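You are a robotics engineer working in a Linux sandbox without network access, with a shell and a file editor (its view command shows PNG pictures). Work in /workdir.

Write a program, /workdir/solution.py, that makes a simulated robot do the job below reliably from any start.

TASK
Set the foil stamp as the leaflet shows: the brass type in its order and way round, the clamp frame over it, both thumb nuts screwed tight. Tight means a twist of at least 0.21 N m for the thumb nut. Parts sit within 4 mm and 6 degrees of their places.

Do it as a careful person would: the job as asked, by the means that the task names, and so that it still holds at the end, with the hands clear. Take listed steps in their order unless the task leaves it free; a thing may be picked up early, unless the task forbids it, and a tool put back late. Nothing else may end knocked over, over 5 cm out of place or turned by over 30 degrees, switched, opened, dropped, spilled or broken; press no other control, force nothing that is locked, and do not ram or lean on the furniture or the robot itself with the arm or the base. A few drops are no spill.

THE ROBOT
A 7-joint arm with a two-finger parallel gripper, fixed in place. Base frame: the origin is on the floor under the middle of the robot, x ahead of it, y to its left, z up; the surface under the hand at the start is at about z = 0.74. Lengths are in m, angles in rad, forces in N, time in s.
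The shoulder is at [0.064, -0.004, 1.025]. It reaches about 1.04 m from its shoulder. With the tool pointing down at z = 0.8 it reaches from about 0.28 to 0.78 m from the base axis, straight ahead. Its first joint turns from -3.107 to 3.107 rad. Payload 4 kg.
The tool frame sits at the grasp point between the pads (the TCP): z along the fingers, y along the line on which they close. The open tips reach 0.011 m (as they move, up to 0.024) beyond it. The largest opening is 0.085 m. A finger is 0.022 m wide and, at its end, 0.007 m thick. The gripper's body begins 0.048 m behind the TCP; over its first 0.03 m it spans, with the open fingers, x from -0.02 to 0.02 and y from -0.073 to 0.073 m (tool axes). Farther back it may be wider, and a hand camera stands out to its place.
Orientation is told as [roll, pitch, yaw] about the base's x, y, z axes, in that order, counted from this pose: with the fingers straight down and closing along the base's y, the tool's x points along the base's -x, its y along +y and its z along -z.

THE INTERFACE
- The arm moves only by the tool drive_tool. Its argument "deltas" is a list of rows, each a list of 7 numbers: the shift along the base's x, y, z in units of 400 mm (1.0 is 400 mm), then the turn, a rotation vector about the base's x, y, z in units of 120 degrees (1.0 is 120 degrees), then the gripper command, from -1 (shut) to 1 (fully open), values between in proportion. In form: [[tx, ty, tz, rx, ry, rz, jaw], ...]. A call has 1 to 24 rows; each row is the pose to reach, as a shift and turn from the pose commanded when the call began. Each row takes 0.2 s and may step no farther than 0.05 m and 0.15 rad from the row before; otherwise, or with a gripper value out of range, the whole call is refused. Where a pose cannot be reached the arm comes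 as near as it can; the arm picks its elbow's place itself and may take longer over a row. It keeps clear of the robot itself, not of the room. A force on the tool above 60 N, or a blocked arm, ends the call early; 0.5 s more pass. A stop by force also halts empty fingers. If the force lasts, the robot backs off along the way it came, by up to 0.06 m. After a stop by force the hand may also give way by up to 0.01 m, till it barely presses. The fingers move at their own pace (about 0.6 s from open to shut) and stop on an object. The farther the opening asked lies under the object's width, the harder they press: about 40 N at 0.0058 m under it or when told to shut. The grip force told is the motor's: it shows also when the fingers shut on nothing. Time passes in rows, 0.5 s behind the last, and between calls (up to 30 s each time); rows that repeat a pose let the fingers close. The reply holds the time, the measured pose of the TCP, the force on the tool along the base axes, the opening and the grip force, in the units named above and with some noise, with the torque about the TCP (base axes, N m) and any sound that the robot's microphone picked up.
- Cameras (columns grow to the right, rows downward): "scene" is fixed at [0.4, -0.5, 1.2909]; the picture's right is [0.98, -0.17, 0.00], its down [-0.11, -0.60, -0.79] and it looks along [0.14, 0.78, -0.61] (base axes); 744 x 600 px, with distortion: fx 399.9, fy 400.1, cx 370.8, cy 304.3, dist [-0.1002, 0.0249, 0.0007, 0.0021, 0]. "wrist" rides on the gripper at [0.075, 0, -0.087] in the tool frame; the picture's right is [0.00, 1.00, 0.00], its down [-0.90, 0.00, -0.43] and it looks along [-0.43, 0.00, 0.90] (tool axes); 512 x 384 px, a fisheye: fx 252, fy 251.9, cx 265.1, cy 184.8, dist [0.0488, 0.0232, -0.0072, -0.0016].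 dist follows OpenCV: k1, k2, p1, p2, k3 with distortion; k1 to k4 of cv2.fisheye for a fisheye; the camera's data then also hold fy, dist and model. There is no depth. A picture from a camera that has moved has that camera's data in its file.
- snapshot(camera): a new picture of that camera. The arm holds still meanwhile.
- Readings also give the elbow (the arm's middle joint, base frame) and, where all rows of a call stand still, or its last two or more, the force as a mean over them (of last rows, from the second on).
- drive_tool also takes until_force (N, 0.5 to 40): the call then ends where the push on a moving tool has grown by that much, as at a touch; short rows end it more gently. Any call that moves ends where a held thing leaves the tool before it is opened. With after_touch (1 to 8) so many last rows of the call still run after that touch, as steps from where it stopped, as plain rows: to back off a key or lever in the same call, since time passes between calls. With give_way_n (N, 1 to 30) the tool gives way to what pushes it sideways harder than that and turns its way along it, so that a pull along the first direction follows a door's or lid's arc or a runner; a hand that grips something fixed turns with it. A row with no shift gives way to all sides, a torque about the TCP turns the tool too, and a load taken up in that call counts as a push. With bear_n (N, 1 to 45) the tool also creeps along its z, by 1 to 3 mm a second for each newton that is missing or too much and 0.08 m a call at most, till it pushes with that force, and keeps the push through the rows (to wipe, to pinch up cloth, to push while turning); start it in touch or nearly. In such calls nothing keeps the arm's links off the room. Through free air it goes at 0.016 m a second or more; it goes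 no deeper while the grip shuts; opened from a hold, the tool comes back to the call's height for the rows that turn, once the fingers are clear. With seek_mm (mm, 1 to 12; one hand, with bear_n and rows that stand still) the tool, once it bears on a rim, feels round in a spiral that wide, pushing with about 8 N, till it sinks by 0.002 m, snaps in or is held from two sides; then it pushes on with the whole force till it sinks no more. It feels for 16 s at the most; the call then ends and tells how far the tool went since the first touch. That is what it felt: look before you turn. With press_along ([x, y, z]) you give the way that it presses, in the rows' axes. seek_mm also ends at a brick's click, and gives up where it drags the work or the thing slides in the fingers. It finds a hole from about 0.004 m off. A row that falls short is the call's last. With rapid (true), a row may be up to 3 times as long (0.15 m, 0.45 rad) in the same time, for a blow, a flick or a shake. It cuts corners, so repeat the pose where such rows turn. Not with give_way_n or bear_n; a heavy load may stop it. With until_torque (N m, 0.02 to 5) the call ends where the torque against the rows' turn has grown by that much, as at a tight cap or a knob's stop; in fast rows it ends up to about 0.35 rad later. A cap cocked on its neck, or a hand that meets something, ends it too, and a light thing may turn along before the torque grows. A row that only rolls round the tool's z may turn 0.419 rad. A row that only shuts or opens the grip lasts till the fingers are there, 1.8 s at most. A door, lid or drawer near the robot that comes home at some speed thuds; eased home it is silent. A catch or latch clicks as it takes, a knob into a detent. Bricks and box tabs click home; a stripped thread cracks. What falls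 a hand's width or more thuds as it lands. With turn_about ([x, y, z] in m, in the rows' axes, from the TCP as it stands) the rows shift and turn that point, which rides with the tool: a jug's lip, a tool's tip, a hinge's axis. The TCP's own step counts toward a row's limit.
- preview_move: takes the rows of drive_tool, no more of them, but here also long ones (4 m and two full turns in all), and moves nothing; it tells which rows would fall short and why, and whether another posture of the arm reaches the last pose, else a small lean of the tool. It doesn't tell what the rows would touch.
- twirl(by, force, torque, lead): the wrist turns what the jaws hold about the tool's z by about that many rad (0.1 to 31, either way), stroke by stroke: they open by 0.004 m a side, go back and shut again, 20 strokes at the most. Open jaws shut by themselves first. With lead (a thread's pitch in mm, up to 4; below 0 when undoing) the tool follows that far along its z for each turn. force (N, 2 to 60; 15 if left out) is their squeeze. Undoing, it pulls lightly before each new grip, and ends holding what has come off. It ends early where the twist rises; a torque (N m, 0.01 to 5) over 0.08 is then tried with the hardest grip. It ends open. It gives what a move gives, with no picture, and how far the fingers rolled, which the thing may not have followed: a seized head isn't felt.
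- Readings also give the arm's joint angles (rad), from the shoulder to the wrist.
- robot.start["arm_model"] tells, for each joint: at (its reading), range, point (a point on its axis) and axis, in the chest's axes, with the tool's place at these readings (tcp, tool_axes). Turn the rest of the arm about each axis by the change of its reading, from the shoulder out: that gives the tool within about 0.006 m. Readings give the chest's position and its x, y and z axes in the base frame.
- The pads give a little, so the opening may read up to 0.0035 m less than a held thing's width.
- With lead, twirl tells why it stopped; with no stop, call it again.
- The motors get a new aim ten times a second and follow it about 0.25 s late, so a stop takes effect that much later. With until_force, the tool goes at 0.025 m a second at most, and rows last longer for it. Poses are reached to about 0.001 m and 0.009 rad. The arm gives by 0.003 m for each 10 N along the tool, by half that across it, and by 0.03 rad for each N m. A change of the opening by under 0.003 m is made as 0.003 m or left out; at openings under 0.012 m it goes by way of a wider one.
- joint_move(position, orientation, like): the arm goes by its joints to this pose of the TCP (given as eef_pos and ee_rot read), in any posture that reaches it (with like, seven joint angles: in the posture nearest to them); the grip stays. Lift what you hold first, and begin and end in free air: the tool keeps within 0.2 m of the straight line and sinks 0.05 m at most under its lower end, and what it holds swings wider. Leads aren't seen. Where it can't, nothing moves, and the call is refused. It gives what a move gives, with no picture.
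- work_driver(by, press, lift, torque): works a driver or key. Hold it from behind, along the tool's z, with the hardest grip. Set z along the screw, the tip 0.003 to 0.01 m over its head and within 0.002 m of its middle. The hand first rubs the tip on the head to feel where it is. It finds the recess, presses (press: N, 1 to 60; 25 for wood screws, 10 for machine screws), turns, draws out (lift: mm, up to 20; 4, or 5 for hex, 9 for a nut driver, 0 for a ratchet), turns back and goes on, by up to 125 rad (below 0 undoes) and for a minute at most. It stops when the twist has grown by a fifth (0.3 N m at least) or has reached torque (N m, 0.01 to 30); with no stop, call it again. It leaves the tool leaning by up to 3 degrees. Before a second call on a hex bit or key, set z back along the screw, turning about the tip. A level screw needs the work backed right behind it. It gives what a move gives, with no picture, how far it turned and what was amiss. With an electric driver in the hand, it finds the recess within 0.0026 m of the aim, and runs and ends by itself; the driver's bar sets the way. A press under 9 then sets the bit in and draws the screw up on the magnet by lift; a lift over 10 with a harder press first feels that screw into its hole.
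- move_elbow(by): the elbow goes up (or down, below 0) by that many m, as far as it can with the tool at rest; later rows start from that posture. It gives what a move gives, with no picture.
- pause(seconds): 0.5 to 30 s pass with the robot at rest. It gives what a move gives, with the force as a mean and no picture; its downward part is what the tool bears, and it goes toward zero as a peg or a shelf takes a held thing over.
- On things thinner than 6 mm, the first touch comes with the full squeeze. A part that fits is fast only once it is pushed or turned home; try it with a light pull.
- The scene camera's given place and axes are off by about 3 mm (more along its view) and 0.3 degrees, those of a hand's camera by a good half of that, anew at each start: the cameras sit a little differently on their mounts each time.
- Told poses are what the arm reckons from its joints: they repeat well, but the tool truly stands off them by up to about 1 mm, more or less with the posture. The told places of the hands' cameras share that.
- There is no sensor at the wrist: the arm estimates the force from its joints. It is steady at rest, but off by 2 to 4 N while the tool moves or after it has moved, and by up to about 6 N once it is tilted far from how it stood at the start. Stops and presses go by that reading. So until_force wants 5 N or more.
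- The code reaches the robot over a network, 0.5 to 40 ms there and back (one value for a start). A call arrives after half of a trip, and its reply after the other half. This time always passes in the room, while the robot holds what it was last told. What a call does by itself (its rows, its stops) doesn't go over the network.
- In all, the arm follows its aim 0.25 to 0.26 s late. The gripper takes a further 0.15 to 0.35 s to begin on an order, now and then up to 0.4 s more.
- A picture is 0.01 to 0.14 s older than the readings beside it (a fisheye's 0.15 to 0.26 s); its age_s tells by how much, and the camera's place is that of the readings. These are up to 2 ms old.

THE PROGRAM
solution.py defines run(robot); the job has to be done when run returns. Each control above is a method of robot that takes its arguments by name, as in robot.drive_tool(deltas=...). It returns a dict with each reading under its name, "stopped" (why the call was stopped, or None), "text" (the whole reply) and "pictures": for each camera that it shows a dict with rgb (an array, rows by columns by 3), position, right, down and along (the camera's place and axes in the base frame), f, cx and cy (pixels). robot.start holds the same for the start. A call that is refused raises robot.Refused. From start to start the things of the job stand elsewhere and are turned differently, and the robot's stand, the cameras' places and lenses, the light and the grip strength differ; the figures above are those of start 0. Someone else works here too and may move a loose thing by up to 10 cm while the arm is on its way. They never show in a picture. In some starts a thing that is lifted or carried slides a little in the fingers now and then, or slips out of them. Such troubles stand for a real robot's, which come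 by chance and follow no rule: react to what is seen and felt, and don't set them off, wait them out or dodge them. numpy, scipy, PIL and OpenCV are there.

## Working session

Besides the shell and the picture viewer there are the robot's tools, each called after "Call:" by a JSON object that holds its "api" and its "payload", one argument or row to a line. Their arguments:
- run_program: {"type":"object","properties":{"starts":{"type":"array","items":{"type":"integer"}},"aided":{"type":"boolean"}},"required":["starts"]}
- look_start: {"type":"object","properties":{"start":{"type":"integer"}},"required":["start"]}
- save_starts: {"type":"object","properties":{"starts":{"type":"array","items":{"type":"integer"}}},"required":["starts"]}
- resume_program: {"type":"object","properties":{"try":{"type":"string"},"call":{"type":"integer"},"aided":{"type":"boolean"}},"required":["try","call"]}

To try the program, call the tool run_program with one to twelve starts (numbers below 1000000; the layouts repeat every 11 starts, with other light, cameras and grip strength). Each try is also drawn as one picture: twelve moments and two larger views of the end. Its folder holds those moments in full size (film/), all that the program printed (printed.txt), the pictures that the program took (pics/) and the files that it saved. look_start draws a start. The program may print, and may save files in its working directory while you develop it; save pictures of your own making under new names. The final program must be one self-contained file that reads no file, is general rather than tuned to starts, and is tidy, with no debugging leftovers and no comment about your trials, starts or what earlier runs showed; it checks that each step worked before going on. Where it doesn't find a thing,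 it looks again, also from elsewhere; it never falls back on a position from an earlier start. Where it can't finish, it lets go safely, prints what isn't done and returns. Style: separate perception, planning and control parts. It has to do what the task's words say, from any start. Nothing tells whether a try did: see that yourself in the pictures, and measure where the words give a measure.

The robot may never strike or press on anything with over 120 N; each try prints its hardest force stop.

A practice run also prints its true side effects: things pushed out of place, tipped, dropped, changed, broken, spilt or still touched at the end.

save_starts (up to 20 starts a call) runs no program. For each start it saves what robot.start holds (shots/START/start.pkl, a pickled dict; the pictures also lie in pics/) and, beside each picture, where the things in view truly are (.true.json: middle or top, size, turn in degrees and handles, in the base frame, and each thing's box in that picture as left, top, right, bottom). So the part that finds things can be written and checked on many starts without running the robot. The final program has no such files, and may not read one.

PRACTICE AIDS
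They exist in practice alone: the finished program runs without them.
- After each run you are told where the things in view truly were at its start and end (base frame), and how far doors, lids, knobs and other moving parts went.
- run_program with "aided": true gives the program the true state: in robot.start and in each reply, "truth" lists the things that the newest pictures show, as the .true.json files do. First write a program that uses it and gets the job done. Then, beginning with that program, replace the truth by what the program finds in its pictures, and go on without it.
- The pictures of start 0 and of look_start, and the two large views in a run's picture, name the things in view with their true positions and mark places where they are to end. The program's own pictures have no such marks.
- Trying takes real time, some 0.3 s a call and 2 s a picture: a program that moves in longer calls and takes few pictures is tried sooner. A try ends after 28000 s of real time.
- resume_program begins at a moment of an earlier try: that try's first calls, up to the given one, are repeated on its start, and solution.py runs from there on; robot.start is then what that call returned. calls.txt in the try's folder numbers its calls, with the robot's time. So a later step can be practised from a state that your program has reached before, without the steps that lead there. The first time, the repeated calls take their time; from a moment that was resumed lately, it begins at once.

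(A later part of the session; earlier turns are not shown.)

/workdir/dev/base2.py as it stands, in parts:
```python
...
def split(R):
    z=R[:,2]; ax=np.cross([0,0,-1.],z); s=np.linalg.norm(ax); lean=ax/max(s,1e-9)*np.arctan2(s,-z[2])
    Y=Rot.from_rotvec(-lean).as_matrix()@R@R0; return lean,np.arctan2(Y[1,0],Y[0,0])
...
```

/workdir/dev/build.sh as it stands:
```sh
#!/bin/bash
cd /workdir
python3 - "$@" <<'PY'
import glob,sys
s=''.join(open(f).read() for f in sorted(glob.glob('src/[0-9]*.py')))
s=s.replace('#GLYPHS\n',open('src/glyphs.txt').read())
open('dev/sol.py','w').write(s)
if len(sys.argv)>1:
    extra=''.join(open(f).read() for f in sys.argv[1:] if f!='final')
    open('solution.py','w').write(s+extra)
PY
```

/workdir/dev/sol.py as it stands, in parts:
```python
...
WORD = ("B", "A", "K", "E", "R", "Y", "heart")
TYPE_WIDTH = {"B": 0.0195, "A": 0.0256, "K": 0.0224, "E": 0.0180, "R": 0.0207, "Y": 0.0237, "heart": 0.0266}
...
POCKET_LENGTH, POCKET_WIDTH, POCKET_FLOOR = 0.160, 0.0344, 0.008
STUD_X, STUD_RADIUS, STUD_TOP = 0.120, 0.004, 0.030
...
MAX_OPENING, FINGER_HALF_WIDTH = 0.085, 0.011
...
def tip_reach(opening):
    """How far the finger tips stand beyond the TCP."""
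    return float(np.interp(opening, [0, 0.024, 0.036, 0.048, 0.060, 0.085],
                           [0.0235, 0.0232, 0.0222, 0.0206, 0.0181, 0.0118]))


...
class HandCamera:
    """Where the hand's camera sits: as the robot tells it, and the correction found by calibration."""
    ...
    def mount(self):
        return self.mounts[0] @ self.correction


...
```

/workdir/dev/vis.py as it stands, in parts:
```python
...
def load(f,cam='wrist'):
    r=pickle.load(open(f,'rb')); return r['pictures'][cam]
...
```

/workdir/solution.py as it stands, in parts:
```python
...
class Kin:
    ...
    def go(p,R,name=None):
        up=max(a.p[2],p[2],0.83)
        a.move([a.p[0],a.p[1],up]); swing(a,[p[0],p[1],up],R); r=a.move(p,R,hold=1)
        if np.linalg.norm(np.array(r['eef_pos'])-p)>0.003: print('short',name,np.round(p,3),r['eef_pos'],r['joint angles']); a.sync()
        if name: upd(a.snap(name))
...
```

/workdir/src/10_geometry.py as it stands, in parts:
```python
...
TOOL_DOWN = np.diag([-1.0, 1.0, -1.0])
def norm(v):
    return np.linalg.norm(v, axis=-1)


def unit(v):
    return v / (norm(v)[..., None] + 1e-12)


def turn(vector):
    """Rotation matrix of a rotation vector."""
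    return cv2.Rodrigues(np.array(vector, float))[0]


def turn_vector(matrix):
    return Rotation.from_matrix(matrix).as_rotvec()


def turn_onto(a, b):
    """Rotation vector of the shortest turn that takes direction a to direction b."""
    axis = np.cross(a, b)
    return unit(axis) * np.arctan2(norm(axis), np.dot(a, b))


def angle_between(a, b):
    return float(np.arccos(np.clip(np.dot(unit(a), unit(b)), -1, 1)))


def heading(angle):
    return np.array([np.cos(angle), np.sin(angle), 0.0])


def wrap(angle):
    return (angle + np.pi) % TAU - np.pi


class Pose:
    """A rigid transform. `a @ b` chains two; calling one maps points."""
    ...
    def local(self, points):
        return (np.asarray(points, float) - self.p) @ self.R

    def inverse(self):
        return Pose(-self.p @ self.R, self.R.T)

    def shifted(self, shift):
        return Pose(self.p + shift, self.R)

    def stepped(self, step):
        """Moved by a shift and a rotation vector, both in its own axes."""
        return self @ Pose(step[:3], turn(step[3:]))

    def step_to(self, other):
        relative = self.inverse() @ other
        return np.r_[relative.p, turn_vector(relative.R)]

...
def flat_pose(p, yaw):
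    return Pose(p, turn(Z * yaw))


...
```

View /tmp/a1.png

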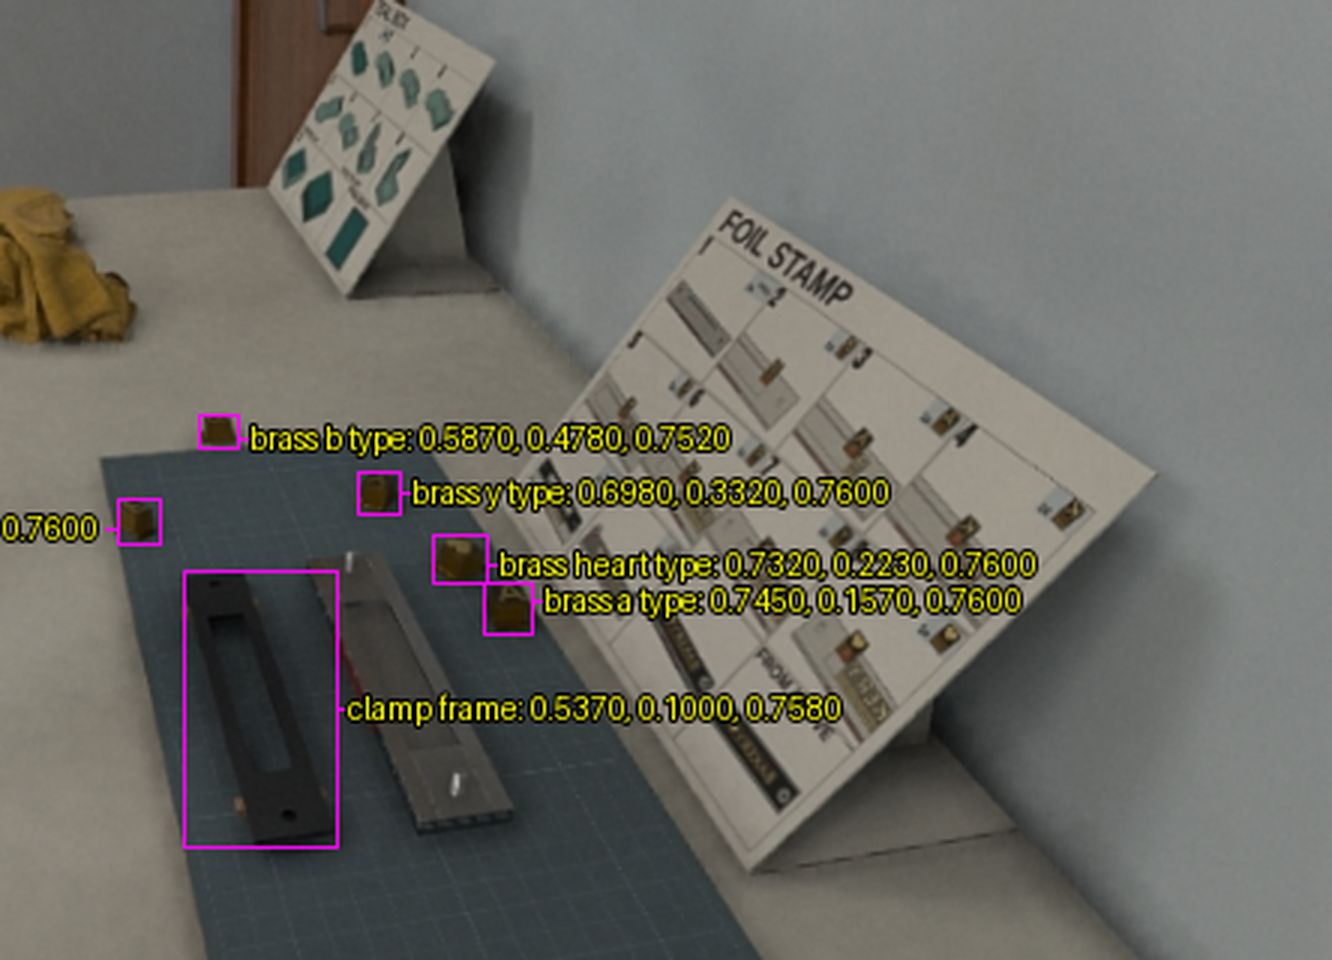

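```bash
cd /workdir && cat > src/50_planning.py <<'EOF'
# ======================================================================================================
# Planning
# ======================================================================================================

class Kinematics:
    """The arm with its elbow straight above the line from shoulder to wrist."""

    def __init__(self, start):
        model, chest = start["arm_model"], np.array(start["chest position"])
        points = np.array(model["point"]) + chest
        self.shoulder = np.r_[points[0, :2], points[1, 2]]
        self.upper, self.fore = norm(points[3] - points[1]), norm(points[5] - points[3])
        self.hand = norm(model["tcp"] + chest - points[5])

    def posture(self, tool):
        along = tool.R[:, 2]
        wrist = tool.p - self.hand * along - self.shoulder
        azimuth = np.arctan2(wrist[1], wrist[0])
        elbow = np.arccos(np.clip((wrist @ wrist - self.upper ** 2 - self.fore ** 2) / (2 * self.upper * self.fore), -1, 1))
        lift = angle_between(wrist, Z) - np.arctan2(self.fore * np.sin(elbow), self.upper + self.fore * np.cos(elbow))
        elbow_axis = heading(azimuth + np.pi / 2)
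        forearm = turn(elbow_axis * (lift + elbow)) @ Z
        wrist_axis = unit(np.cross(forearm, along))
        return np.array([azimuth, lift, 0, elbow, angle_about(-forearm, elbow_axis, wrist_axis),
                         angle_between(forearm, along), angle_about(-along, -wrist_axis, tool.R[:, 1])])

    def ease(self, tool):
        """How far the joints stay from their limits and from stretched postures; below zero is out of reach."""
        _, _, _, elbow, twist, bend, roll = self.posture(tool)
        return min(elbow - 0.35, 2.4 - elbow, 2.2 - abs(twist), bend - 0.3, 1.92 - bend, 2.75 - abs(roll))

    def outward(self, point):
        return unit((point - self.shoulder) * (1, 1, 0))

    def swing(self, start, joints, end, stride):
        """Poses from one to another in a straight line, turning the way round that the last joint can go."""
        ends = []
        for tool, angles in ((start, joints), (end, self.posture(end))):
            level = Pose(tool.p, tool.R @ TOOL_DOWN)
            roll = angles[6] + np.pi + self.posture(tool)[0]
            ends.append(np.r_[tool.p, turn_onto(Z, level.R[:, 2]), roll + wrap(level.yaw - roll)])
        change = ends[1] - ends[0]
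        rows = int(max(norm(change[:3]) / stride, (norm(change[3:6]) + abs(change[6])) / 0.125)) + 1
        return [Pose(v[:3], turn(v[3:6]) @ turn(Z * v[6]) @ TOOL_DOWN) for v in np.linspace(*ends, rows + 1)[1:]]


def straight(start, end, stride):
    """Poses from one to another in a straight line with the shortest turn."""
    step = start.step_to(end)
    rows = int(max(norm(step[:3]) / stride, norm(step[3:]) / 0.125)) + 1
    return [start.stepped(step * (i + 1) / rows) for i in range(rows)]


def viewpoint(mount, target, distance, yaw, pitch=0.0, lean=(0, 0, 0)):
    """The tool pose from which the camera looks straight at a point."""
    rotation = turn(lean) @ turn(Z * yaw) @ turn(Y * pitch) @ TOOL_DOWN
    return Pose(target - rotation @ mount(Z * distance), rotation)


@dataclass
class Grasp:
    """The tool's pose in the axes of the thing it holds, the width between the pads, and the opening before."""
    hold: Pose
    width: float
    opening: float


def make_grasp(tip, closing, lean, width, play=0.012):
    """A grasp with the finger tips at `tip`, coming down the thing's z or leaning about the closing line."""
    along = turn(closing * lean) @ -Z
    hold = Pose(tip - along * tip_reach(width), np.c_[np.cross(closing, along), closing, along])
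    return Grasp(hold, width, width + play)


EOF
cat > src/70_control.py <<'EOF'
# ======================================================================================================
# Control
# ======================================================================================================

TRAVEL_Z = 0.822


class Arm:
    """Moves of the arm and the gripper. Every move starts from the measured pose."""

    def __init__(self, robot):
        self.robot, self.reading = robot, robot.start
        self.kinematics, self.camera = Kinematics(robot.start), HandCamera()
        self.opening = MAX_OPENING
        self.camera.picture(robot.start["pictures"]["wrist"], self.pose, self.gap)

    @property
    def pose(self):
        return Pose(self.reading["eef_pos"], Rotation.from_euler("xyz", self.reading["ee_rot"]).as_matrix() @ TOOL_DOWN)

    @property
    def gap(self):
        return self.reading["finger_gap"]

    def picture(self):
        return self.camera.picture(self.robot.snapshot(camera="wrist")["pictures"]["wrist"], self.pose, self.gap)

    def drive(self, path, **options):
        """Run through the poses, a row each. Tells whether it went on to the end without a stop."""
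        origin, jaw = self.pose, 2 * min(self.opening / MAX_OPENING, 1) - 1
        for first in range(0, len(path), 16):
            rows = [np.r_[(pose.p - origin.p) / 0.4, turn_vector(pose.R @ origin.R.T) / np.radians(120), jaw].tolist()
                    for pose in path[first:first + 16]]
            self.reading = self.robot.drive_tool(deltas=rows, **options)
            origin = path[first + len(rows) - 1]
            if self.reading["stopped"]:
                return False
        return True

    def line(self, target, stride=0.02, **options):
        return self.drive(straight(self.pose, target, stride), **options)

    def shift(self, shift, stride=0.02, **options):
        return self.line(self.pose.shifted(shift), stride, **options)

    def set_opening(self, opening):
        self.opening = opening
        self.drive([self.pose])

    def travel(self, target, stride=0.04):
        """Up to a safe height, across, and down to the target."""
        start = self.pose
        height = max(start.p[2], target.p[2], TRAVEL_Z)
        above_start, above_target = (pose.shifted(Z * (height - pose.p[2])) for pose in (start, target))
        across = self.kinematics.swing(above_start, self.reading["joint angles"], above_target, stride)
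        return self.drive(straight(start, above_start, 0.03) + across + straight(above_target, target, 0.03) + [target])

    def settle(self, target, back, tolerance=0.0003):
        """Close in on a pose, each time from the same side, so that the joints' friction acts alike."""
        for _ in range(4):
            self.drive([target.shifted(back)] * 2 + [target.shifted(back / 2), target, target])
            if norm((self.pose.p - target.p)[:2]) < tolerance:
                break


EOF
python3 - <<'EOF'
f='/workdir/src/10_geometry.py'; s=open(f).read()
s=s.replace('''def heading(angle):''','''def angle_about(axis, a, b):
    """The signed angle from a to b about an axis that is square to both."""
    return float(np.arctan2(np.cross(a, b) @ axis, a @ b))


def heading(angle):''')
open(f,'w').write(s)
EOF
cat > dev/t1.py <<'EOF'
import pickle
np.set_printoptions(suppress=True,precision=2,linewidth=170)
def st(r): return f"{r['eef_pos']} {r['ee_rot']} F{r['force']} T{r['wrist_torque']} gap {r['finger_gap']} {r['grasp_force']} t={r['time']} {r['stopped']}"
def run(robot):
    a=Arm(robot); k=a.kinematics; truth={}
    def snap(name):
        r=robot.snapshot(camera='wrist'); r['tool']=(a.pose.p,a.pose.R); r['gap']=a.gap; pickle.dump(r,open(name+'.pkl','wb'))
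        for t in r['truth']: truth[t['name']]=t
        return r
    for t in robot.start['truth']: truth[t['name']]=t
    nuts=[t for t in robot.start['truth'] if t['name']=='thumb nut']
    home=Pose([.5,0,1.0],turn(Z*np.pi/2)@TOOL_DOWN)
    a.reading=robot.joint_move(position=home.p.tolist(),orientation=[0,0,np.pi/2],like=k.posture(home).tolist()); print(k.posture(home),a.reading['joint angles'],a.reading['time'])
    snap('home')
    f=np.array(truth['clamp frame']['centre']); H=flat_pose([f[0]+.105,f[1],.748],-np.pi/2)
    edge=POCKET_LENGTH/2
    for L in WORD:
        t=truth[f'brass {L.lower()} type']; w=TYPE_WIDTH[L]
        P=flat_pose([*t['centre'][:2],t['foot_top_z'][0]],np.radians(t['yaw']))
        gs=[make_grasp(np.array([-max(0,.0122-w/2),0,.0075]),c,0,.024) for c in (Y,-Y)]
        g=max(gs,key=lambda g:k.ease(P@g.hold)); T=P@g.hold
        a.opening=g.opening; a.travel(T.shifted(Z*.04)); r=snap(L+'_hover')
        t=truth[f'brass {L.lower()} type']; P=flat_pose([*t['centre'][:2],t['foot_top_z'][0]],np.radians(t['yaw'])); T=P@g.hold
        a.travel(T.shifted(Z*.03)); a.line(T,until_force=8); print(L,'ease',round(k.ease(T),2),(a.pose.p-T.p)*1e3,k.posture(T),a.reading['joint angles'])
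        a.set_opening(0); hold=P.inverse()@a.pose; hold=Pose([hold.p[0],0,hold.p[2]],g.hold.R)
        S=H@Pose([edge-w/2,0,POCKET_FLOOR]); gap=.0015 if L!='heart' else .0017
        a.travel((S@Pose([-gap,0,.027])@hold),.03); snap(L+'_above')
        a.settle(S@Pose([-gap,0,.026])@hold,Z*.006-H.R[:,0]*.004); print('  settled',(S.local(a.pose(hold.inverse().p)))*1e3)
        a.shift(-Z*.019,until_force=6); print('  low',(S.local(a.pose(hold.inverse().p)))*1e3,a.reading['stopped']); snap(L+'_low')
        a.shift(-Z*.011,.002,until_force=6); e=S.local(a.pose(hold.inverse().p)); print('  down',e*1e3,st(a.reading))
        if e[2]>.002:
            a.drive([a.pose]*3,bear_n=6,seek_mm=2); print('  seek',S.local(a.pose(hold.inverse().p))*1e3,a.reading['text'])
        if L!='heart':
            a.shift(Z*.0015); a.shift(H.R[:,0]*.005,.001,until_force=5); print('  slid',S.local(a.pose(hold.inverse().p))*1e3,st(a.reading))
        a.set_opening(.032); a.shift(Z*.03); snap(L+'_done'); print('  ',truth[f'brass {L.lower()} type'])
        edge-=w
    P=flat_pose([f[0],f[1],.756],-np.pi/2); g=make_grasp(np.array([0,0,-.001]),Y,0,.048); T=P@g.hold
    a.opening=g.opening; a.travel(T.shifted(Z*.04)); snap('frame_hover'); a.line(T,until_force=8); a.set_opening(0); print('frame',st(a.reading))
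    hold=P.inverse()@a.pose; hold=Pose([hold.p[0],0,hold.p[2]],g.hold.R)
    S=H@Pose([0,0,.012]); a.shift(Z*.035,.01); snap('frame_up'); print(truth['clamp frame']); a.travel(S@Pose([0,0,.03])@hold,.02); a.settle(S@Pose([0,0,.024])@hold,Z*.006-H.R[:,0]*.004); snap('frame_above'); print(truth['clamp frame'])
    a.shift(-Z*.028,.003,until_force=8); print('  down',S.local(a.pose(hold.inverse().p))*1e3,st(a.reading)); a.set_opening(.056); a.shift(Z*.04); snap('frame_done'); print(truth['clamp frame'])
    for i,t in enumerate(nuts):
        P=flat_pose([*t['centre'][:2],t['foot_top_z'][0]],-np.pi/2); g=make_grasp(np.array([0,0,.003]),Y,0,.028); T=P@g.hold
        a.opening=g.opening; a.travel(T.shifted(Z*.04)); snap(f'nut{i}_hover'); a.line(T,until_force=8); a.set_opening(0); print('nut',st(a.reading))
        hold=P.inverse()@a.pose; hold=Pose([hold.p[0],0,hold.p[2]],g.hold.R)
        S=H@Pose([STUD_X*(1-2*i),0,STUD_TOP]); a.travel(S@Pose([0,0,.02])@hold,.03); snap(f'nut{i}_above'); a.settle(S@Pose([0,0,.005])@hold,Z*.006-H.R[:,0]*.004); snap(f'nut{i}_low')
        a.shift(-Z*.012,.002,until_force=5); print('  down',S.local(a.pose(hold.inverse().p))*1e3,st(a.reading)); snap(f'nut{i}_on')
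        for n in range(5):
            a.reading=robot.twirl(by=12.,force=15,torque=.3,lead=1.25); print('  twirl',S.local(a.pose(hold.inverse().p))*1e3,a.reading['text'],list(a.reading)); r=snap(f'nut{i}_t{n}')
            print([ (t['centre'],t['foot_top_z'],t['yaw'],t['tilt']) for t in r['truth'] if t['name']=='thumb nut'])
            if a.reading['stopped']: break
        a.opening=.04; a.shift(Z*.04)
    a.travel(home)
EOF
dev/build.sh final dev/t1.py; ./py - <<'EOF'
import pickle,numpy as np
for s in range(11):
    st=pickle.load(open(f'runs/006_start{s if s!=8 else 30}/truth.pkl','rb'))
    print(s,[(k.split()[1] if ' ' in k else k,round(float(np.hypot(t['centre'][0]-.06,t['centre'][1])),2),t['tilt']) for k,t in st.items() if k.startswith(('brass','nut'))])
EOF
```

```text
0 [('heart', 0.71, 0), ('y', 0.72, 0), ('r', 0.67, 18), ('e', 0.54, 0), ('k', 0.71, 0), ('a', 0.7, 0), ('b', 0.71, 0), ('nut0', 0.55, 0), ('nut1', 0.3, 0)]
1 [('heart', 0.71, 0), ('y', 0.75, 0), ('r', 0.72, 0), ('e', 0.65, 0), ('k', 0.58, 0), ('a', 0.68, 0), ('b', 0.7, 0), ('nut0', 0.35, 0), ('nut1', 0.44, 0)]
2 [('heart', 0.67, 0), ('y', 0.6, 0), ('r', 0.68, 0), ('e', 0.6, 0), ('k', 0.57, 0), ('a', 0.54, 0), ('b', 0.77, 0), ('nut0', 0.29, 0), ('nut1', 0.39, 0)]
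3 [('heart', 0.71, 0), ('y', 0.77, 0), ('r', 0.66, 0), ('e', 0.45, 0), ('k', 0.64, 0), ('a', 0.69, 0), ('b', 0.71, 0), ('nut0', 0.46, 0), ('nut1', 0.45, 47)]
4 [('heart', 0.7, 0), ('y', 0.58, 0), ('r', 0.62, 0), ('e', 0.64, 17), ('k', 0.55, 0), ('a', 0.69, 0), ('b', 0.74, 0), ('nut0', 0.57, 0), ('nut1', 0.37, 0)]
5 [('heart', 0.54, 0), ('y', 0.61, 0), ('r', 0.66, 0), ('e', 0.57, 0), ('k', 0.77, 0), ('a', 0.67, 0), ('b', 0.71, 90), ('nut0', 0.69, 0), ('nut1', 0.63, 0)]
6 [('heart', 0.75, 0), ('y', 0.77, 0), ('r', 0.71, 0), ('e', 0.64, 0), ('k', 0.77, 0), ('a', 0.65, 0), ('b', 0.68, 0), ('nut0', 0.65, 0), ('nut1', 0.51, 0)]
7 [('heart', 0.72, 0), ('y', 0.71, 0), ('r', 0.58, 0), ('e', 0.54, 0), ('k', 0.66, 0), ('a', 0.7, 0), ('b', 0.65, 0), ('nut0', 0.49, 0), ('nut1', 0.47, 0)]
8 [('heart', 0.65, 0), ('y', 0.73, 0), ('r', 0.57, 0), ('e', 0.48, 0), ('k', 0.69, 0), ('a', 0.68, 0), ('b', 0.64, 0), ('nut0', 0.56, 0), ('nut1', 0.41, 0)]
9 [('heart', 0.75, 0), ('y', 0.74, 0), ('r', 0.67, 0), ('e', 0.51, 90), ('k', 0.67, 0), ('a', 0.72, 0), ('b', 0.69, 0), ('nut0', 0.39, 0), ('nut1', 0.48, 0)]
10 [('heart', 0.7, 0), ('y', 0.71, 0), ('r', 0.62, 0), ('e', 0.51, 0), ('k', 0.76, 0), ('a', 0.71, 0), ('b', 0.73, 0), ('nut0', 0.58, 0), ('nut1', 0.47, 0)]
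```

Call:
{"api": "run_program", "payload": {
  "starts": [7],
  "aided": true
}}

```text
start 7: the program ran to its end; ended at 623 s after 191 calls; force stops 0; side effects: none; picture: runs/007_start7/film.png
truly, at the start (base frame, m): brass heart type middle [0.72, 0.289, 0.76], turned -172.0 degrees; brass y type middle [0.638, 0.407, 0.76], turned 33.0 degrees; brass r type middle [0.613, -0.182, 0.76], turned 104.0 degrees; brass e type middle [0.515, 0.283, 0.76], turned 41.0 degrees; brass k type middle [0.656, -0.279, 0.752], turned -136.0 degrees; brass a type middle [0.755, -0.079, 0.76], turned -23.0 degrees; brass b type middle [0.624, 0.331, 0.76], turned -69.0 degrees; clamp frame middle [0.537, 0.1, 0.758], turned -90.0 degrees; thumb nut middle [0.549, -0.069, 0.754], turned 150.0 degrees; thumb nut middle [0.482, -0.203, 0.754], turned 89.0 degrees; type work board middle [0.622, 0.1, 0.748], turned -90.0 degrees
truly, at the end (base frame, m): brass heart type middle [0.642, 0.164, 0.768], turned -90.0 degrees; brass y type middle [0.642, 0.138, 0.768], turned -90.0 degrees; brass r type middle [0.642, 0.116, 0.768], turned -90.0 degrees; brass e type middle [0.642, 0.096, 0.768], turned -90.0 degrees; brass k type middle [0.641, 0.076, 0.768], turned -90.0 degrees; brass a type middle [0.642, 0.052, 0.768], turned -90.0 degrees; brass b type middle [0.641, 0.03, 0.768], turned -90.0 degrees; clamp frame middle [0.643, 0.1, 0.764], turned -90.0 degrees; thumb nut middle [0.642, -0.02, 0.772], turned 130.0 degrees; thumb nut middle [0.642, 0.22, 0.772], turned 76.0 degrees; type work board middle [0.622, 0.1, 0.748], turned -90.0 degrees; type holder middle [0.642, 0.1, 0.763], turned -90.0 degrees; foil stamp leaflet middle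 [0.899, 0.078, 0.873], turned -90.0 degrees
0.0, 0), ([0.642, 0.22, 0.777], [0.771, 0.784], 120.0, 0)]
  twirl [ 0.58 -0.34 -8.2 ] time: 531.8
eef_pos: [0.6417, 0.2198, 0.7956]
ee_rot: [0.014, 0.009, 2.686]
force: [-0.2, 1.7, 0.4]
mean force: [-0.32, 1.61, 0.38]
wrist_torque: [-0.24, -0.19, 0.05]
finger_gap: 0.0415
grasp_force: 0.2
joint angles: [0.419, 0.979, 0.115, 1.107, -0.091, 1.066, -0.764]
elbow: [0.3811, 0.1369, 1.2589]
chest position: [0.0001, -0.0001, 1.0249]
chest axes: [[1.0, 0.0, 0.0], [0.0, 1.0, 0.0], [0.0, 0.0, 1.0]]
fingers rolled: 12.008
strokes: 6 ['stopped', 'text', 'time', 'eef_pos', 'ee_rot', 'force', 'mean force', 'wrist_torque', 'finger_gap', 'grasp_force', 'joint angles', 'elbow', 'chest position', 'chest axes', 'fingers rolled', 'strokes', 'truth', 'pictures']
[([0.642, -0.02, 0.772], [0.766, 0.779], 130.0, 0), ([0.642, 0.22, 0.775], [0.769, 0.781], 152.0, 0)]
  twirl [  0.09   0.11 -10.3 ] time: 591.4
eef_pos: [0.6421, 0.2204, 0.7935]
ee_rot: [0.019, 0.002, -3.028]
force: [0.0, 1.3, -0.7]
mean force: [-0.04, 1.17, -0.7]
wrist_torque: [-0.2, -0.14, 0.16]
finger_gap: 0.0415
grasp_force: 0.1
joint angles: [0.361, 0.983, -0.016, 1.105, 0.038, 1.058, -0.276]
elbow: [0.3889, 0.119, 1.258]
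chest position: [0.0001, -0.0001, 1.0249]
chest axes: [[1.0, 0.0, 0.0], [0.0, 1.0, 0.0], [0.0, 0.0, 1.0]]
fingers rolled: 12.008
strokes: 6 ['stopped', 'text', 'time', 'eef_pos', 'ee_rot', 'force', 'mean force', 'wrist_torque', 'finger_gap', 'grasp_force', 'joint angles', 'elbow', 'chest position', 'chest axes', 'fingers rolled', 'strokes', 'truth', 'pictures']
[([0.642, -0.02, 0.772], [0.766, 0.779], 130.0, 0), ([0.642, 0.22, 0.773], [0.766, 0.779], -176.0, 0)]
  twirl [ 0.49 -0.57 -9.99] time: 616.2
eef_pos: [0.6416, 0.22, 0.7938]
ee_rot: [0.018, -0.005, -3.013]
force: [0.8, 0.5, -0.3]
mean force: [0.68, 0.59, -0.28]
wrist_torque: [-0.22, 0.03, 0.16]
finger_gap: 0.0415
grasp_force: 0.0
joint angles: [0.358, 0.984, -0.019, 1.1, 0.037, 1.066, -0.258]
elbow: [0.39, 0.1179, 1.2581]
chest position: [0.0001, -0.0001, 1.0249]
chest axes: [[1.0, 0.0, 0.0], [0.0, 1.0, 0.0], [0.0, 0.0, 1.0]]
fingers rolled: 1.972
strokes: 4
stopped: the twist at the wrist rose to the torque asked for ['stopped', 'text', 'time', 'eef_pos', 'ee_rot', 'force', 'mean force', 'wrist_torque', 'finger_gap', 'grasp_force', 'joint angles', 'elbow', 'chest position', 'chest axes', 'fingers rolled', 'strokes', 'truth', 'pictures']
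[([0.642, -0.02, 0.772], [0.766, 0.779], 130.0, 0), ([0.642, 0.22, 0.772], [0.766, 0.779], 76.0, 0)]
```

```bash
cd /workdir && grep -v -E '^(ee_rot|eef_pos|mean force|finger_gap|grasp_force|joint angles|elbow|chest|force:|wrist_torque)' runs/007_start7/printed.txt | sed -e "s/\['stopped.*//" -e "s/'size.*'yaw'/yaw/" -e "s/, 'box.*//" | cut -c1-230
```

```text
[ 0.    0.35  0.    1.58  0.    1.21 -1.57] [0.024, 0.353, 0.038, 1.576, -0.014, 1.213, -1.548] 11.7
B ease 0.59 [-0.12 -0.19 -0.5 ] [ 0.53  1.08  0.    0.94 -0.    1.12  1.4 ] [0.316, 1.159, -0.611, 0.923, 0.599, 1.208, 1.114]
  settled [-1.66 -0.04 25.5 ]
  low [-1.76 -0.04  6.9 ] None
  down [-2.26 -0.24  0.2 ] [0.6418, 0.0342, 0.7876] [-0.001, 0.0, -1.576] F[1.3, 0.8, -0.7] T[-0.01, 0.18, 0.19] gap 0.024 39.5 t=38.8 stopped in row 6: the force on the tool changed by as much as was asked; the commanded pose now
  slid [-0.16 -0.74  1.3 ] [0.6413, 0.0321, 0.7887] [-0.001, 0.0, -1.576] F[1.9, 3.7, -2.4] T[-0.38, 0.17, 0.11] gap 0.024 39.7 t=41.5 stopped in row 6: the force on the tool changed by as much as was asked; the commanded pose now
   {'name': 'brass b type', 'centre': [0.642, 0.03, 0.768], yaw: -90.0, 'tilt': 0, 'foot_top_z': [0.756, 0.78]}
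A ease 0.26 [0.  0.1 0. ] [-0.11  1.22  0.    0.61  0.    1.31 -0.29] [-0.154, 1.229, -0.15, 0.606, 0.145, 1.311, -0.335]
  settled [-1.63  0.19 25.7 ]
  low [-0.93 -0.41  7.  ] None
  down [-1.13 -0.01 -0.1 ] [0.6419, 0.0533, 0.7872] [-0.003, 0.0, 1.571] F[-0.5, 0.4, 1.1] T[-0.09, -0.18, 0.2] gap 0.024 39.8 t=61.0 stopped in row 6: the force on the tool changed by as much as was asked; the commanded pose now 
  slid [ 0.21 -0.04  1.7 ] [0.6418, 0.0518, 0.789] [-0.005, -0.005, 1.572] F[1.5, 2.0, -3.0] T[-0.17, 0.12, 0.17] gap 0.024 39.8 t=63.8 stopped in row 6: the force on the tool changed by as much as was asked; the commanded pose no
   {'name': 'brass a type', 'centre': [0.642, 0.053, 0.768], yaw: -90.0, 'tilt': 0, 'foot_top_z': [0.756, 0.78]}
K ease 0.57 [-0.52  0.61  0.3 ] [-0.44  1.1   0.    0.92  0.    1.12  1.2 ] [-0.606, 1.147, -0.461, 0.906, 0.45, 1.171, 0.984]
  settled [-1.75 -0.1  26.2 ]
  low [-1.75 -0.3   6.9 ] None
  down [-1.78  0.1   0.1 ] [0.6421, 0.0784, 0.787] [0.0, 0.003, -1.571] F[2.3, 0.9, 1.3] T[-0.16, 0.3, 0.35] gap 0.024 39.8 t=87.0 stopped in row 6: the force on the tool changed by as much as was asked; the commanded pose now lie
  slid [-0.26 -0.5   1.6 ] [0.6415, 0.0767, 0.7885] [0.0, 0.009, -1.569] F[0.1, 4.1, -1.2] T[0.02, 0.15, 0.21] gap 0.024 40.0 t=89.3 None
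   {'name': 'brass k type', 'centre': [0.642, 0.076, 0.768], yaw: -90.0, 'tilt': 0, 'foot_top_z': [0.756, 0.78]}
E ease 0.49 [0.02 0.3  0.2 ] [0.56 0.83 0.   1.53 0.   0.79 0.16] [0.339, 0.869, -0.377, 1.515, 0.396, 0.834, -0.141]
  settled [-1.65 -0.07 25.91]
  low [-1.65  0.13  6.71] None
  down [-1.85  0.13  0.31] [0.6421, 0.1015, 0.7873] [-0.001, 0.003, 1.569] F[1.1, 1.3, 0.6] T[-0.25, 0.12, 0.15] gap 0.024 39.5 t=109.1 stopped in row 6: the force on the tool changed by as much as was asked; the commanded pose no
  slid [ 0.5  -0.14  1.69] [0.6418, 0.099, 0.7887] [-0.002, -0.002, 1.571] F[1.2, 4.7, -0.2] T[-0.09, 0.11, 0.12] gap 0.024 39.9 t=111.3 None
   {'name': 'brass e type', 'centre': [0.642, 0.097, 0.768], yaw: -90.0, 'tilt': 0, 'foot_top_z': [0.756, 0.78]}
R ease 0.61 [0.05 0.3  0.2 ] [-0.32  0.92  0.    1.31 -0.    0.91 -1.01] [-0.262, 0.916, 0.115, 1.316, -0.115, 0.915, -0.925]
  settled [-1.46 -0.25 25.81]
  low [-1.56 -0.35  6.91] None
  down [-1.69 -0.02  0.  ] [0.6421, 0.1192, 0.7869] [-0.004, -0.002, -1.569] F[0.3, 3.1, -0.4] T[-0.56, -0.04, 0.16] gap 0.024 39.9 t=133.5 stopped in row 6: the force on the tool changed by as much as was asked; the commanded pos
  slid [-0.04 -0.42  1.3 ] [0.6417, 0.1174, 0.7882] [-0.004, 0.003, -1.569] F[1.3, 7.1, -2.2] T[-0.25, 0.19, 0.15] gap 0.024 39.8 t=136.0 None
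   {'name': 'brass r type', 'centre': [0.642, 0.116, 0.768], yaw: -90.0, 'tilt': 0, 'foot_top_z': [0.756, 0.78]}
Y ease 0.19 [ 0.29 -0.21  0.  ] [ 0.61  1.25  0.    0.54 -0.    1.35 -0.04] [0.545, 1.271, -0.302, 0.531, 0.291, 1.361, -0.126]
  settled [-1.1   0.04 25.7 ]
  low [-1.3   0.71  6.7 ] None
  down [-1.66  0.14  0.3 ] [0.6422, 0.14, 0.7871] [0.002, 0.005, 1.573] F[0.0, -0.7, -1.8] T[0.09, 0.02, 0.28] gap 0.024 40.0 t=158.9 stopped in row 6: the force on the tool changed by as much as was asked; the commanded pose now 
  slid [-0.46  0.34  1.5 ] [0.6424, 0.1388, 0.7883] [0.002, 0.005, 1.572] F[-0.3, 2.1, -1.5] T[-0.17, -0.11, 0.29] gap 0.024 39.6 t=161.3 stopped in row 5: the force on the tool changed by as much as was asked; the commanded pose 
   {'name': 'brass y type', 'centre': [0.643, 0.139, 0.768], yaw: -90.0, 'tilt': 0, 'foot_top_z': [0.756, 0.78]}
heart ease 0.02 [-0.3 -0.5 -0.7] [ 0.41  1.33  0.    0.37 -0.    1.45 -0.27] [0.382, 1.333, -0.195, 0.367, 0.197, 1.447, -0.311]
  settled [-0.74 -0.11 26.  ]
  low [-0.94  0.49  6.7 ] None
  down [-0.94  0.19  0.1 ] [0.6421, 0.1639, 0.7857] [0.003, 0.002, -1.569] F[0.4, 1.0, 1.0] T[-0.15, 0.09, 0.2] gap 0.024 39.5 t=185.2 stopped in row 6: the force on the tool changed by as much as was asked; the commanded pose now
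   {'name': 'brass heart type', 'centre': [0.642, 0.164, 0.768], yaw: -90.0, 'tilt': 0, 'foot_top_z': [0.756, 0.78]}
frame [0.5372, 0.1009, 0.7751] [-0.002, 0.002, -1.571] F[0.5, 1.3, 1.3] T[-0.22, -0.03, 0.19] gap 0.048 40.1 t=193.3 None
{'name': 'clamp frame', 'centre': [0.538, 0.099, 0.794], yaw: -90.0, 'tilt': 0, 'foot_top_z': [0.791, 0.797]}
{'name': 'clamp frame', 'centre': [0.642, 0.1, 0.787], yaw: -90.0, 'tilt': 0, 'foot_top_z': [0.784, 0.79]}
  down [-0.2   0.38  3.1 ] [0.6423, 0.1011, 0.7822] [0.004, 0.0, -1.57] F[0.6, -1.4, 0.2] T[0.19, 0.1, 0.14] gap 0.048 39.3 t=201.2 stopped in row 10: the force on the tool changed by as much as was asked; the commanded pose now l
{'name': 'clamp frame', 'centre': [0.643, 0.1, 0.764], yaw: -90.0, 'tilt': 0, 'foot_top_z': [0.761, 0.766]}
nut [0.5494, -0.0687, 0.7741] [-0.003, 0.003, -1.569] F[0.6, 1.6, 0.5] T[-0.18, -0.01, 0.19] gap 0.0281 39.7 t=209.5 None
  down [ 0.58 -0.05 -4.7 ] [0.6419, -0.0201, 0.7994] [0.002, -0.007, -1.578] F[0.2, 1.9, -0.5] T[-0.34, -0.1, 0.16] gap 0.0281 39.6 t=218.1 stopped in row 6: the force on the tool changed by as much as was asked; the commanded pos
  twirl [-0.33 -0.47 -6.1 ] time: 266.3
fingers rolled: 12.008
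strokes: 5 
[([0.642, -0.02, 0.777], [0.771, 0.784], -177.0, 0), ([0.482, -0.203, 0.754], [0.748, 0.76], 89.0, 0)]
  twirl [ 0.46 -0.13 -7.09] time: 324.7
fingers rolled: 12.008
strokes: 6 
[([0.642, -0.02, 0.775], [0.769, 0.781], -144.0, 0), ([0.482, -0.203, 0.754], [0.748, 0.76], 89.0, 0)]
  twirl [ 0.16 -0.61 -9.8 ] time: 374.0
fingers rolled: 12.008
strokes: 5 
[([0.642, -0.02, 0.773], [0.766, 0.779], -109.0, 0), ([0.482, -0.203, 0.754], [0.748, 0.76], 89.0, 0)]
  twirl [ 0.68 -0.32 -9.8 ] time: 400.1
fingers rolled: 2.042
strokes: 3
stopped: the twist at the wrist rose to the torque asked for 
[([0.642, -0.02, 0.772], [0.766, 0.779], 130.0, 0), ([0.482, -0.203, 0.754], [0.748, 0.76], 89.0, 0)]
nut [0.4828, -0.2029, 0.7738] [-0.002, -0.002, -1.567] F[-1.4, 0.1, 0.5] T[0.03, -0.33, 0.03] gap 0.0281 39.8 t=411.0 None
  down [ 0.35 -0.45 -4.5 ] [0.6416, 0.2198, 0.7993] [-0.002, -0.002, -1.569] F[1.5, 0.1, 1.1] T[-0.03, 0.14, 0.13] gap 0.0281 40.0 t=424.5 stopped in row 7: the force on the tool changed by as much as was asked; the commanded pose
  twirl [ 0.73 -0.04 -6.5 ] time: 473.1
fingers rolled: 12.008
strokes: 5 
[([0.642, -0.02, 0.772], [0.766, 0.779], 130.0, 0), ([0.642, 0.22, 0.777], [0.771, 0.784], 120.0, 0)]
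  twirl [ 0.58 -0.34 -8.2 ] time: 531.8
fingers rolled: 12.008
strokes: 6 
[([0.642, -0.02, 0.772], [0.766, 0.779], 130.0, 0), ([0.642, 0.22, 0.775], [0.769, 0.781], 152.0, 0)]
  twirl [  0.09   0.11 -10.3 ] time: 591.4
fingers rolled: 12.008
strokes: 6 
[([0.642, -0.02, 0.772], [0.766, 0.779], 130.0, 0), ([0.642, 0.22, 0.773], [0.766, 0.779], -176.0, 0)]
  twirl [ 0.49 -0.57 -9.99] time: 616.2
fingers rolled: 1.972
strokes: 4
stopped: the twist at the wrist rose to the torque asked for 
[([0.642, -0.02, 0.772], [0.766, 0.779], 130.0, 0), ([0.642, 0.22, 0.772], [0.766, 0.779], 76.0, 0)]
```

View /workdir/runs/007_start7/film.png

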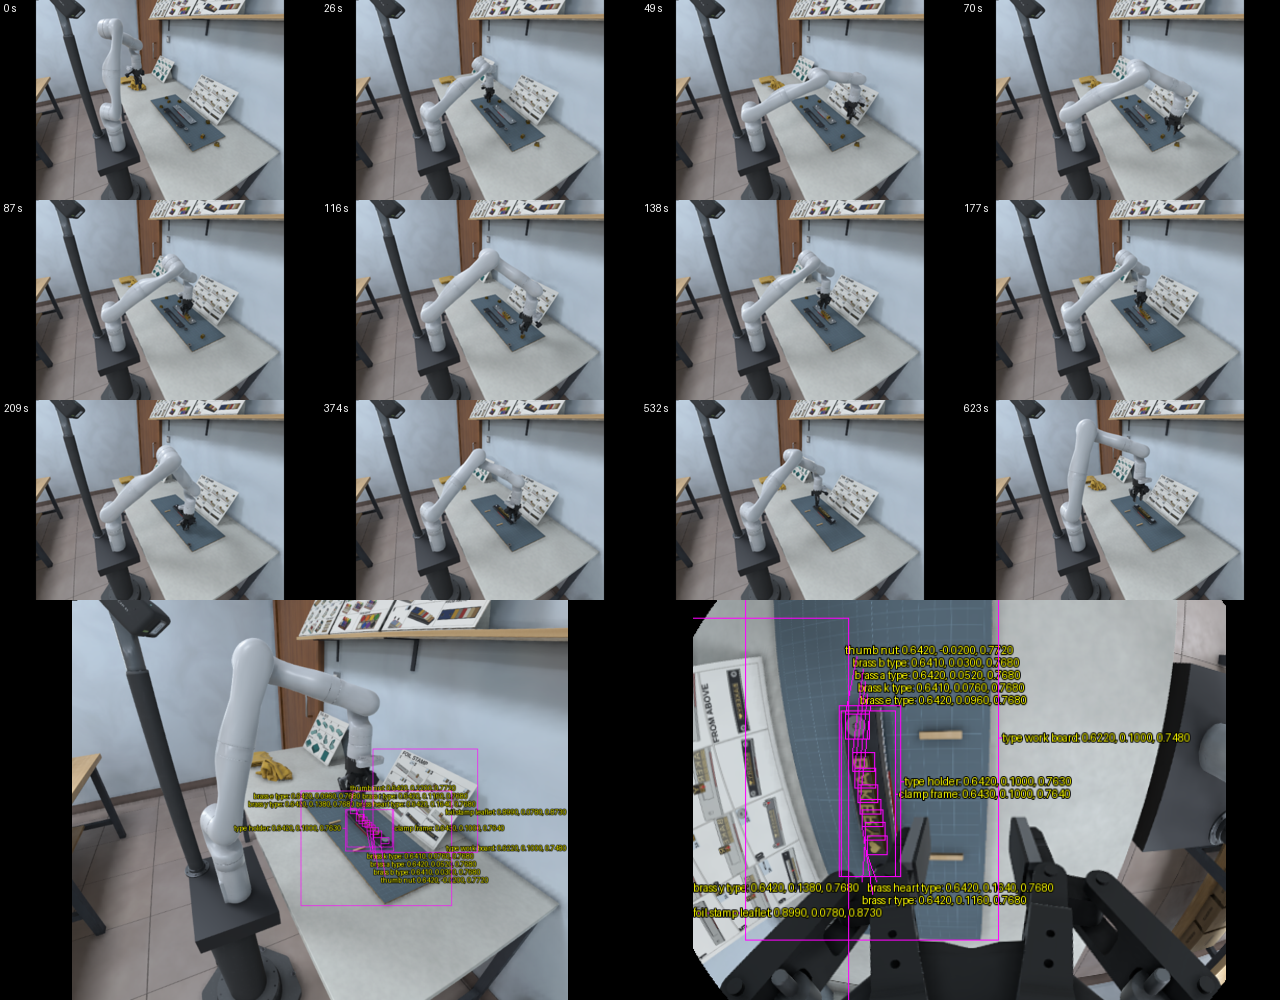

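```bash
cd /workdir && tail -8 runs/007_start7/calls.txt | cut -c1-200; cat > dev/t2.py <<'EOF'
np.set_printoptions(suppress=True,precision=3,linewidth=170)
def st(r): return f"{r['ee_rot']} F{r['force']} T{r['wrist_torque']} gap {r['finger_gap']} {r['stopped']}"
def run(robot):
    a=Arm.__new__(Arm); a.robot=robot; a.reading=robot.start; a.opening=.04
    def yaw():
        r=robot.snapshot(camera='wrist'); return [(t['yaw'],t['foot_top_z']) for t in r['truth'] if t['name']=='thumb nut'][-1]
    a.drive([a.pose]*3); print('open',st(a.reading),yaw())
    a.set_opening(0); a.drive([a.pose]*3); print('shut',st(a.reading),yaw())
    for i in range(16):
        p=a.pose.stepped(np.array([0,0,0,0,0,.012])); a.drive([p]*3); print(i,st(a.reading),yaw())
EOF
dev/build.sh final dev/t2.py
```

```text
184 531.9 s snapshot
185 591.4 s twirl
186 591.4 s snapshot
187 616.2 s twirl
188 616.3 s snapshot
189 617.2 s drive_tool
190 620.9 s drive_tool
191 622.7 s drive_tool
```

Call:
{"api": "resume_program", "payload": {
  "try": "007_start7",
  "call": 188,
  "aided": true
}}

```text
start 7: the program ran to its end; ended at 638 s after 37 calls; force stops 0; side effects: fs nut1 is still touched; picture: runs/008_start7/film.png
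truly, at the start (base frame, m): brass heart type middle [0.72, 0.289, 0.76], turned -172.0 degrees; brass y type middle [0.638, 0.407, 0.76], turned 33.0 degrees; brass r type middle [0.613, -0.182, 0.76], turned 104.0 degrees; brass e type middle [0.515, 0.283, 0.76], turned 41.0 degrees; brass k type middle [0.656, -0.279, 0.752], turned -136.0 degrees; brass a type middle [0.755, -0.079, 0.76], turned -23.0 degrees; brass b type middle [0.624, 0.331, 0.76], turned -69.0 degrees; clamp frame middle [0.537, 0.1, 0.758], turned -90.0 degrees; thumb nut middle [0.549, -0.069, 0.754], turned 150.0 degrees; thumb nut middle [0.482, -0.203, 0.754], turned 89.0 degrees; type work board middle [0.622, 0.1, 0.748], turned -90.0 degrees
truly, at the end (base frame, m): brass heart type middle [0.642, 0.164, 0.768], turned -90.0 degrees; brass y type middle [0.642, 0.138, 0.768], turned -90.0 degrees; brass r type middle [0.642, 0.116, 0.768], turned -90.0 degrees; brass e type middle [0.642, 0.096, 0.768], turned -90.0 degrees; brass k type middle [0.641, 0.076, 0.768], turned -90.0 degrees; brass a type middle [0.642, 0.052, 0.768], turned -90.0 degrees; brass b type middle [0.641, 0.03, 0.768], turned -90.0 degrees; clamp frame middle [0.643, 0.1, 0.764], turned -90.0 degrees; thumb nut middle [0.642, -0.02, 0.772], turned 130.0 degrees; thumb nut middle [0.642, 0.22, 0.772], turned 72.0 degrees; type holder middle [0.642, 0.1, 0.763], turned -90.0 degrees; type work board middle [0.622, 0.1, 0.748], turned -90.0 degrees; foil stamp leaflet middle [0.899, 0.078, 0.873], turned -90.0 degrees
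open [0.017, -0.005, -3.013] F[0.7, 0.4, -0.4] T[-0.22, 0.01, 0.17] gap 0.0415 None (76.0, [0.766, 0.779])
shut [0.016, -0.005, -3.013] F[0.9, 1.0, -0.2] T[-0.36, -0.08, 0.25] gap 0.0276 None (76.0, [0.766, 0.779])
0 [0.016, -0.005, -3.019] F[0.7, -0.1, 0.0] T[-0.26, 0.0, 0.25] gap 0.0276 None (76.0, [0.766, 0.779])
1 [0.014, -0.005, -3.027] F[0.7, 0.1, -0.2] T[-0.05, 0.03, 0.15] gap 0.0276 None (76.0, [0.766, 0.779])
2 [0.019, -0.003, -3.044] F[1.5, 0.5, 0.1] T[-0.15, 0.18, 0.06] gap 0.0276 None (76.0, [0.766, 0.779])
3 [0.018, -0.003, -3.052] F[2.0, 1.2, -0.6] T[-0.32, 0.07, 0.22] gap 0.0276 None (76.0, [0.766, 0.779])
4 [0.015, -0.004, -3.068] F[1.5, 0.4, -0.6] T[-0.05, 0.05, 0.17] gap 0.0271 None (76.0, [0.766, 0.779])
5 [0.014, -0.005, -3.073] F[1.7, 0.3, -0.7] T[-0.19, 0.05, 0.23] gap 0.0271 None (76.0, [0.766, 0.779])
6 [0.014, -0.005, -3.089] F[1.6, 0.8, -0.9] T[-0.31, 0.08, 0.32] gap 0.0271 None (76.0, [0.766, 0.779])
7 [0.017, -0.004, -3.103] F[1.2, 1.1, -0.4] T[-0.34, -0.01, 0.33] gap 0.0271 None (75.0, [0.766, 0.779])
8 [0.017, -0.004, -3.112] F[1.1, 0.9, -0.3] T[-0.25, 0.0, 0.37] gap 0.0271 None (75.0, [0.766, 0.779])
9 [0.016, -0.003, -3.128] F[1.4, 1.1, 0.3] T[-0.17, -0.01, 0.43] gap 0.0271 None (75.0, [0.766, 0.779])
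10 [0.016, -0.005, -3.133] F[1.8, 0.9, 0.3] T[-0.28, 0.04, 0.37] gap 0.0271 None (74.0, [0.766, 0.779])
11 [0.014, -0.005, 3.136] F[1.1, 0.0, 0.8] T[-0.18, 0.0, 0.39] gap 0.0271 None (74.0, [0.766, 0.779])
12 [0.016, 0.002, 3.122] F[0.6, -0.7, 0.0] T[0.08, -0.12, 0.33] gap 0.0271 None (73.0, [0.766, 0.779])
13 [0.016, -0.002, 3.109] F[0.9, -0.6, 0.5] T[-0.03, 0.04, 0.26] gap 0.0271 None (73.0, [0.766, 0.779])
14 [0.016, -0.002, 3.103] F[0.9, 0.3, 0.2] T[-0.01, -0.08, 0.41] gap 0.0271 None (73.0, [0.766, 0.779])
15 [0.015, -0.002, 3.091] F[0.3, -0.3, 0.3] T[0.01, -0.08, 0.32] gap 0.0269 None (72.0, [0.766, 0.779])
```

```bash
cd /workdir && cat > dev/t2.py <<'EOF'
np.set_printoptions(suppress=True,precision=3,linewidth=170)
def run(robot):
    a=Arm.__new__(Arm); a.robot=robot; a.reading=robot.start; a.opening=.04
    def yaw():
        r=robot.snapshot(camera='wrist'); return [(t['yaw'],t['foot_top_z']) for t in r['truth'] if t['name']=='thumb nut'][-1]
    def tq():
        v=[]
        for i in range(6): a.drive([a.pose]); v.append(a.reading['wrist_torque'][2])
        return round(float(np.mean(v)),2),round(float(np.std(v)),2)
    print('open',tq(),yaw())
    a.set_opening(0); print('shut',tq(),yaw())
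    for i in range(30):
        p=a.pose.stepped(np.array([0,0,0,0,0,.06])); a.drive([p]*2); r=a.reading; print(i,r['ee_rot'][2],tq(),yaw(),r['finger_gap'],r['stopped'],[ (k,v) for k,v in r.items() if 'sound' in k or 'heard' in k])
EOF
dev/build.sh final dev/t2.py
```

```text
(no output)
```

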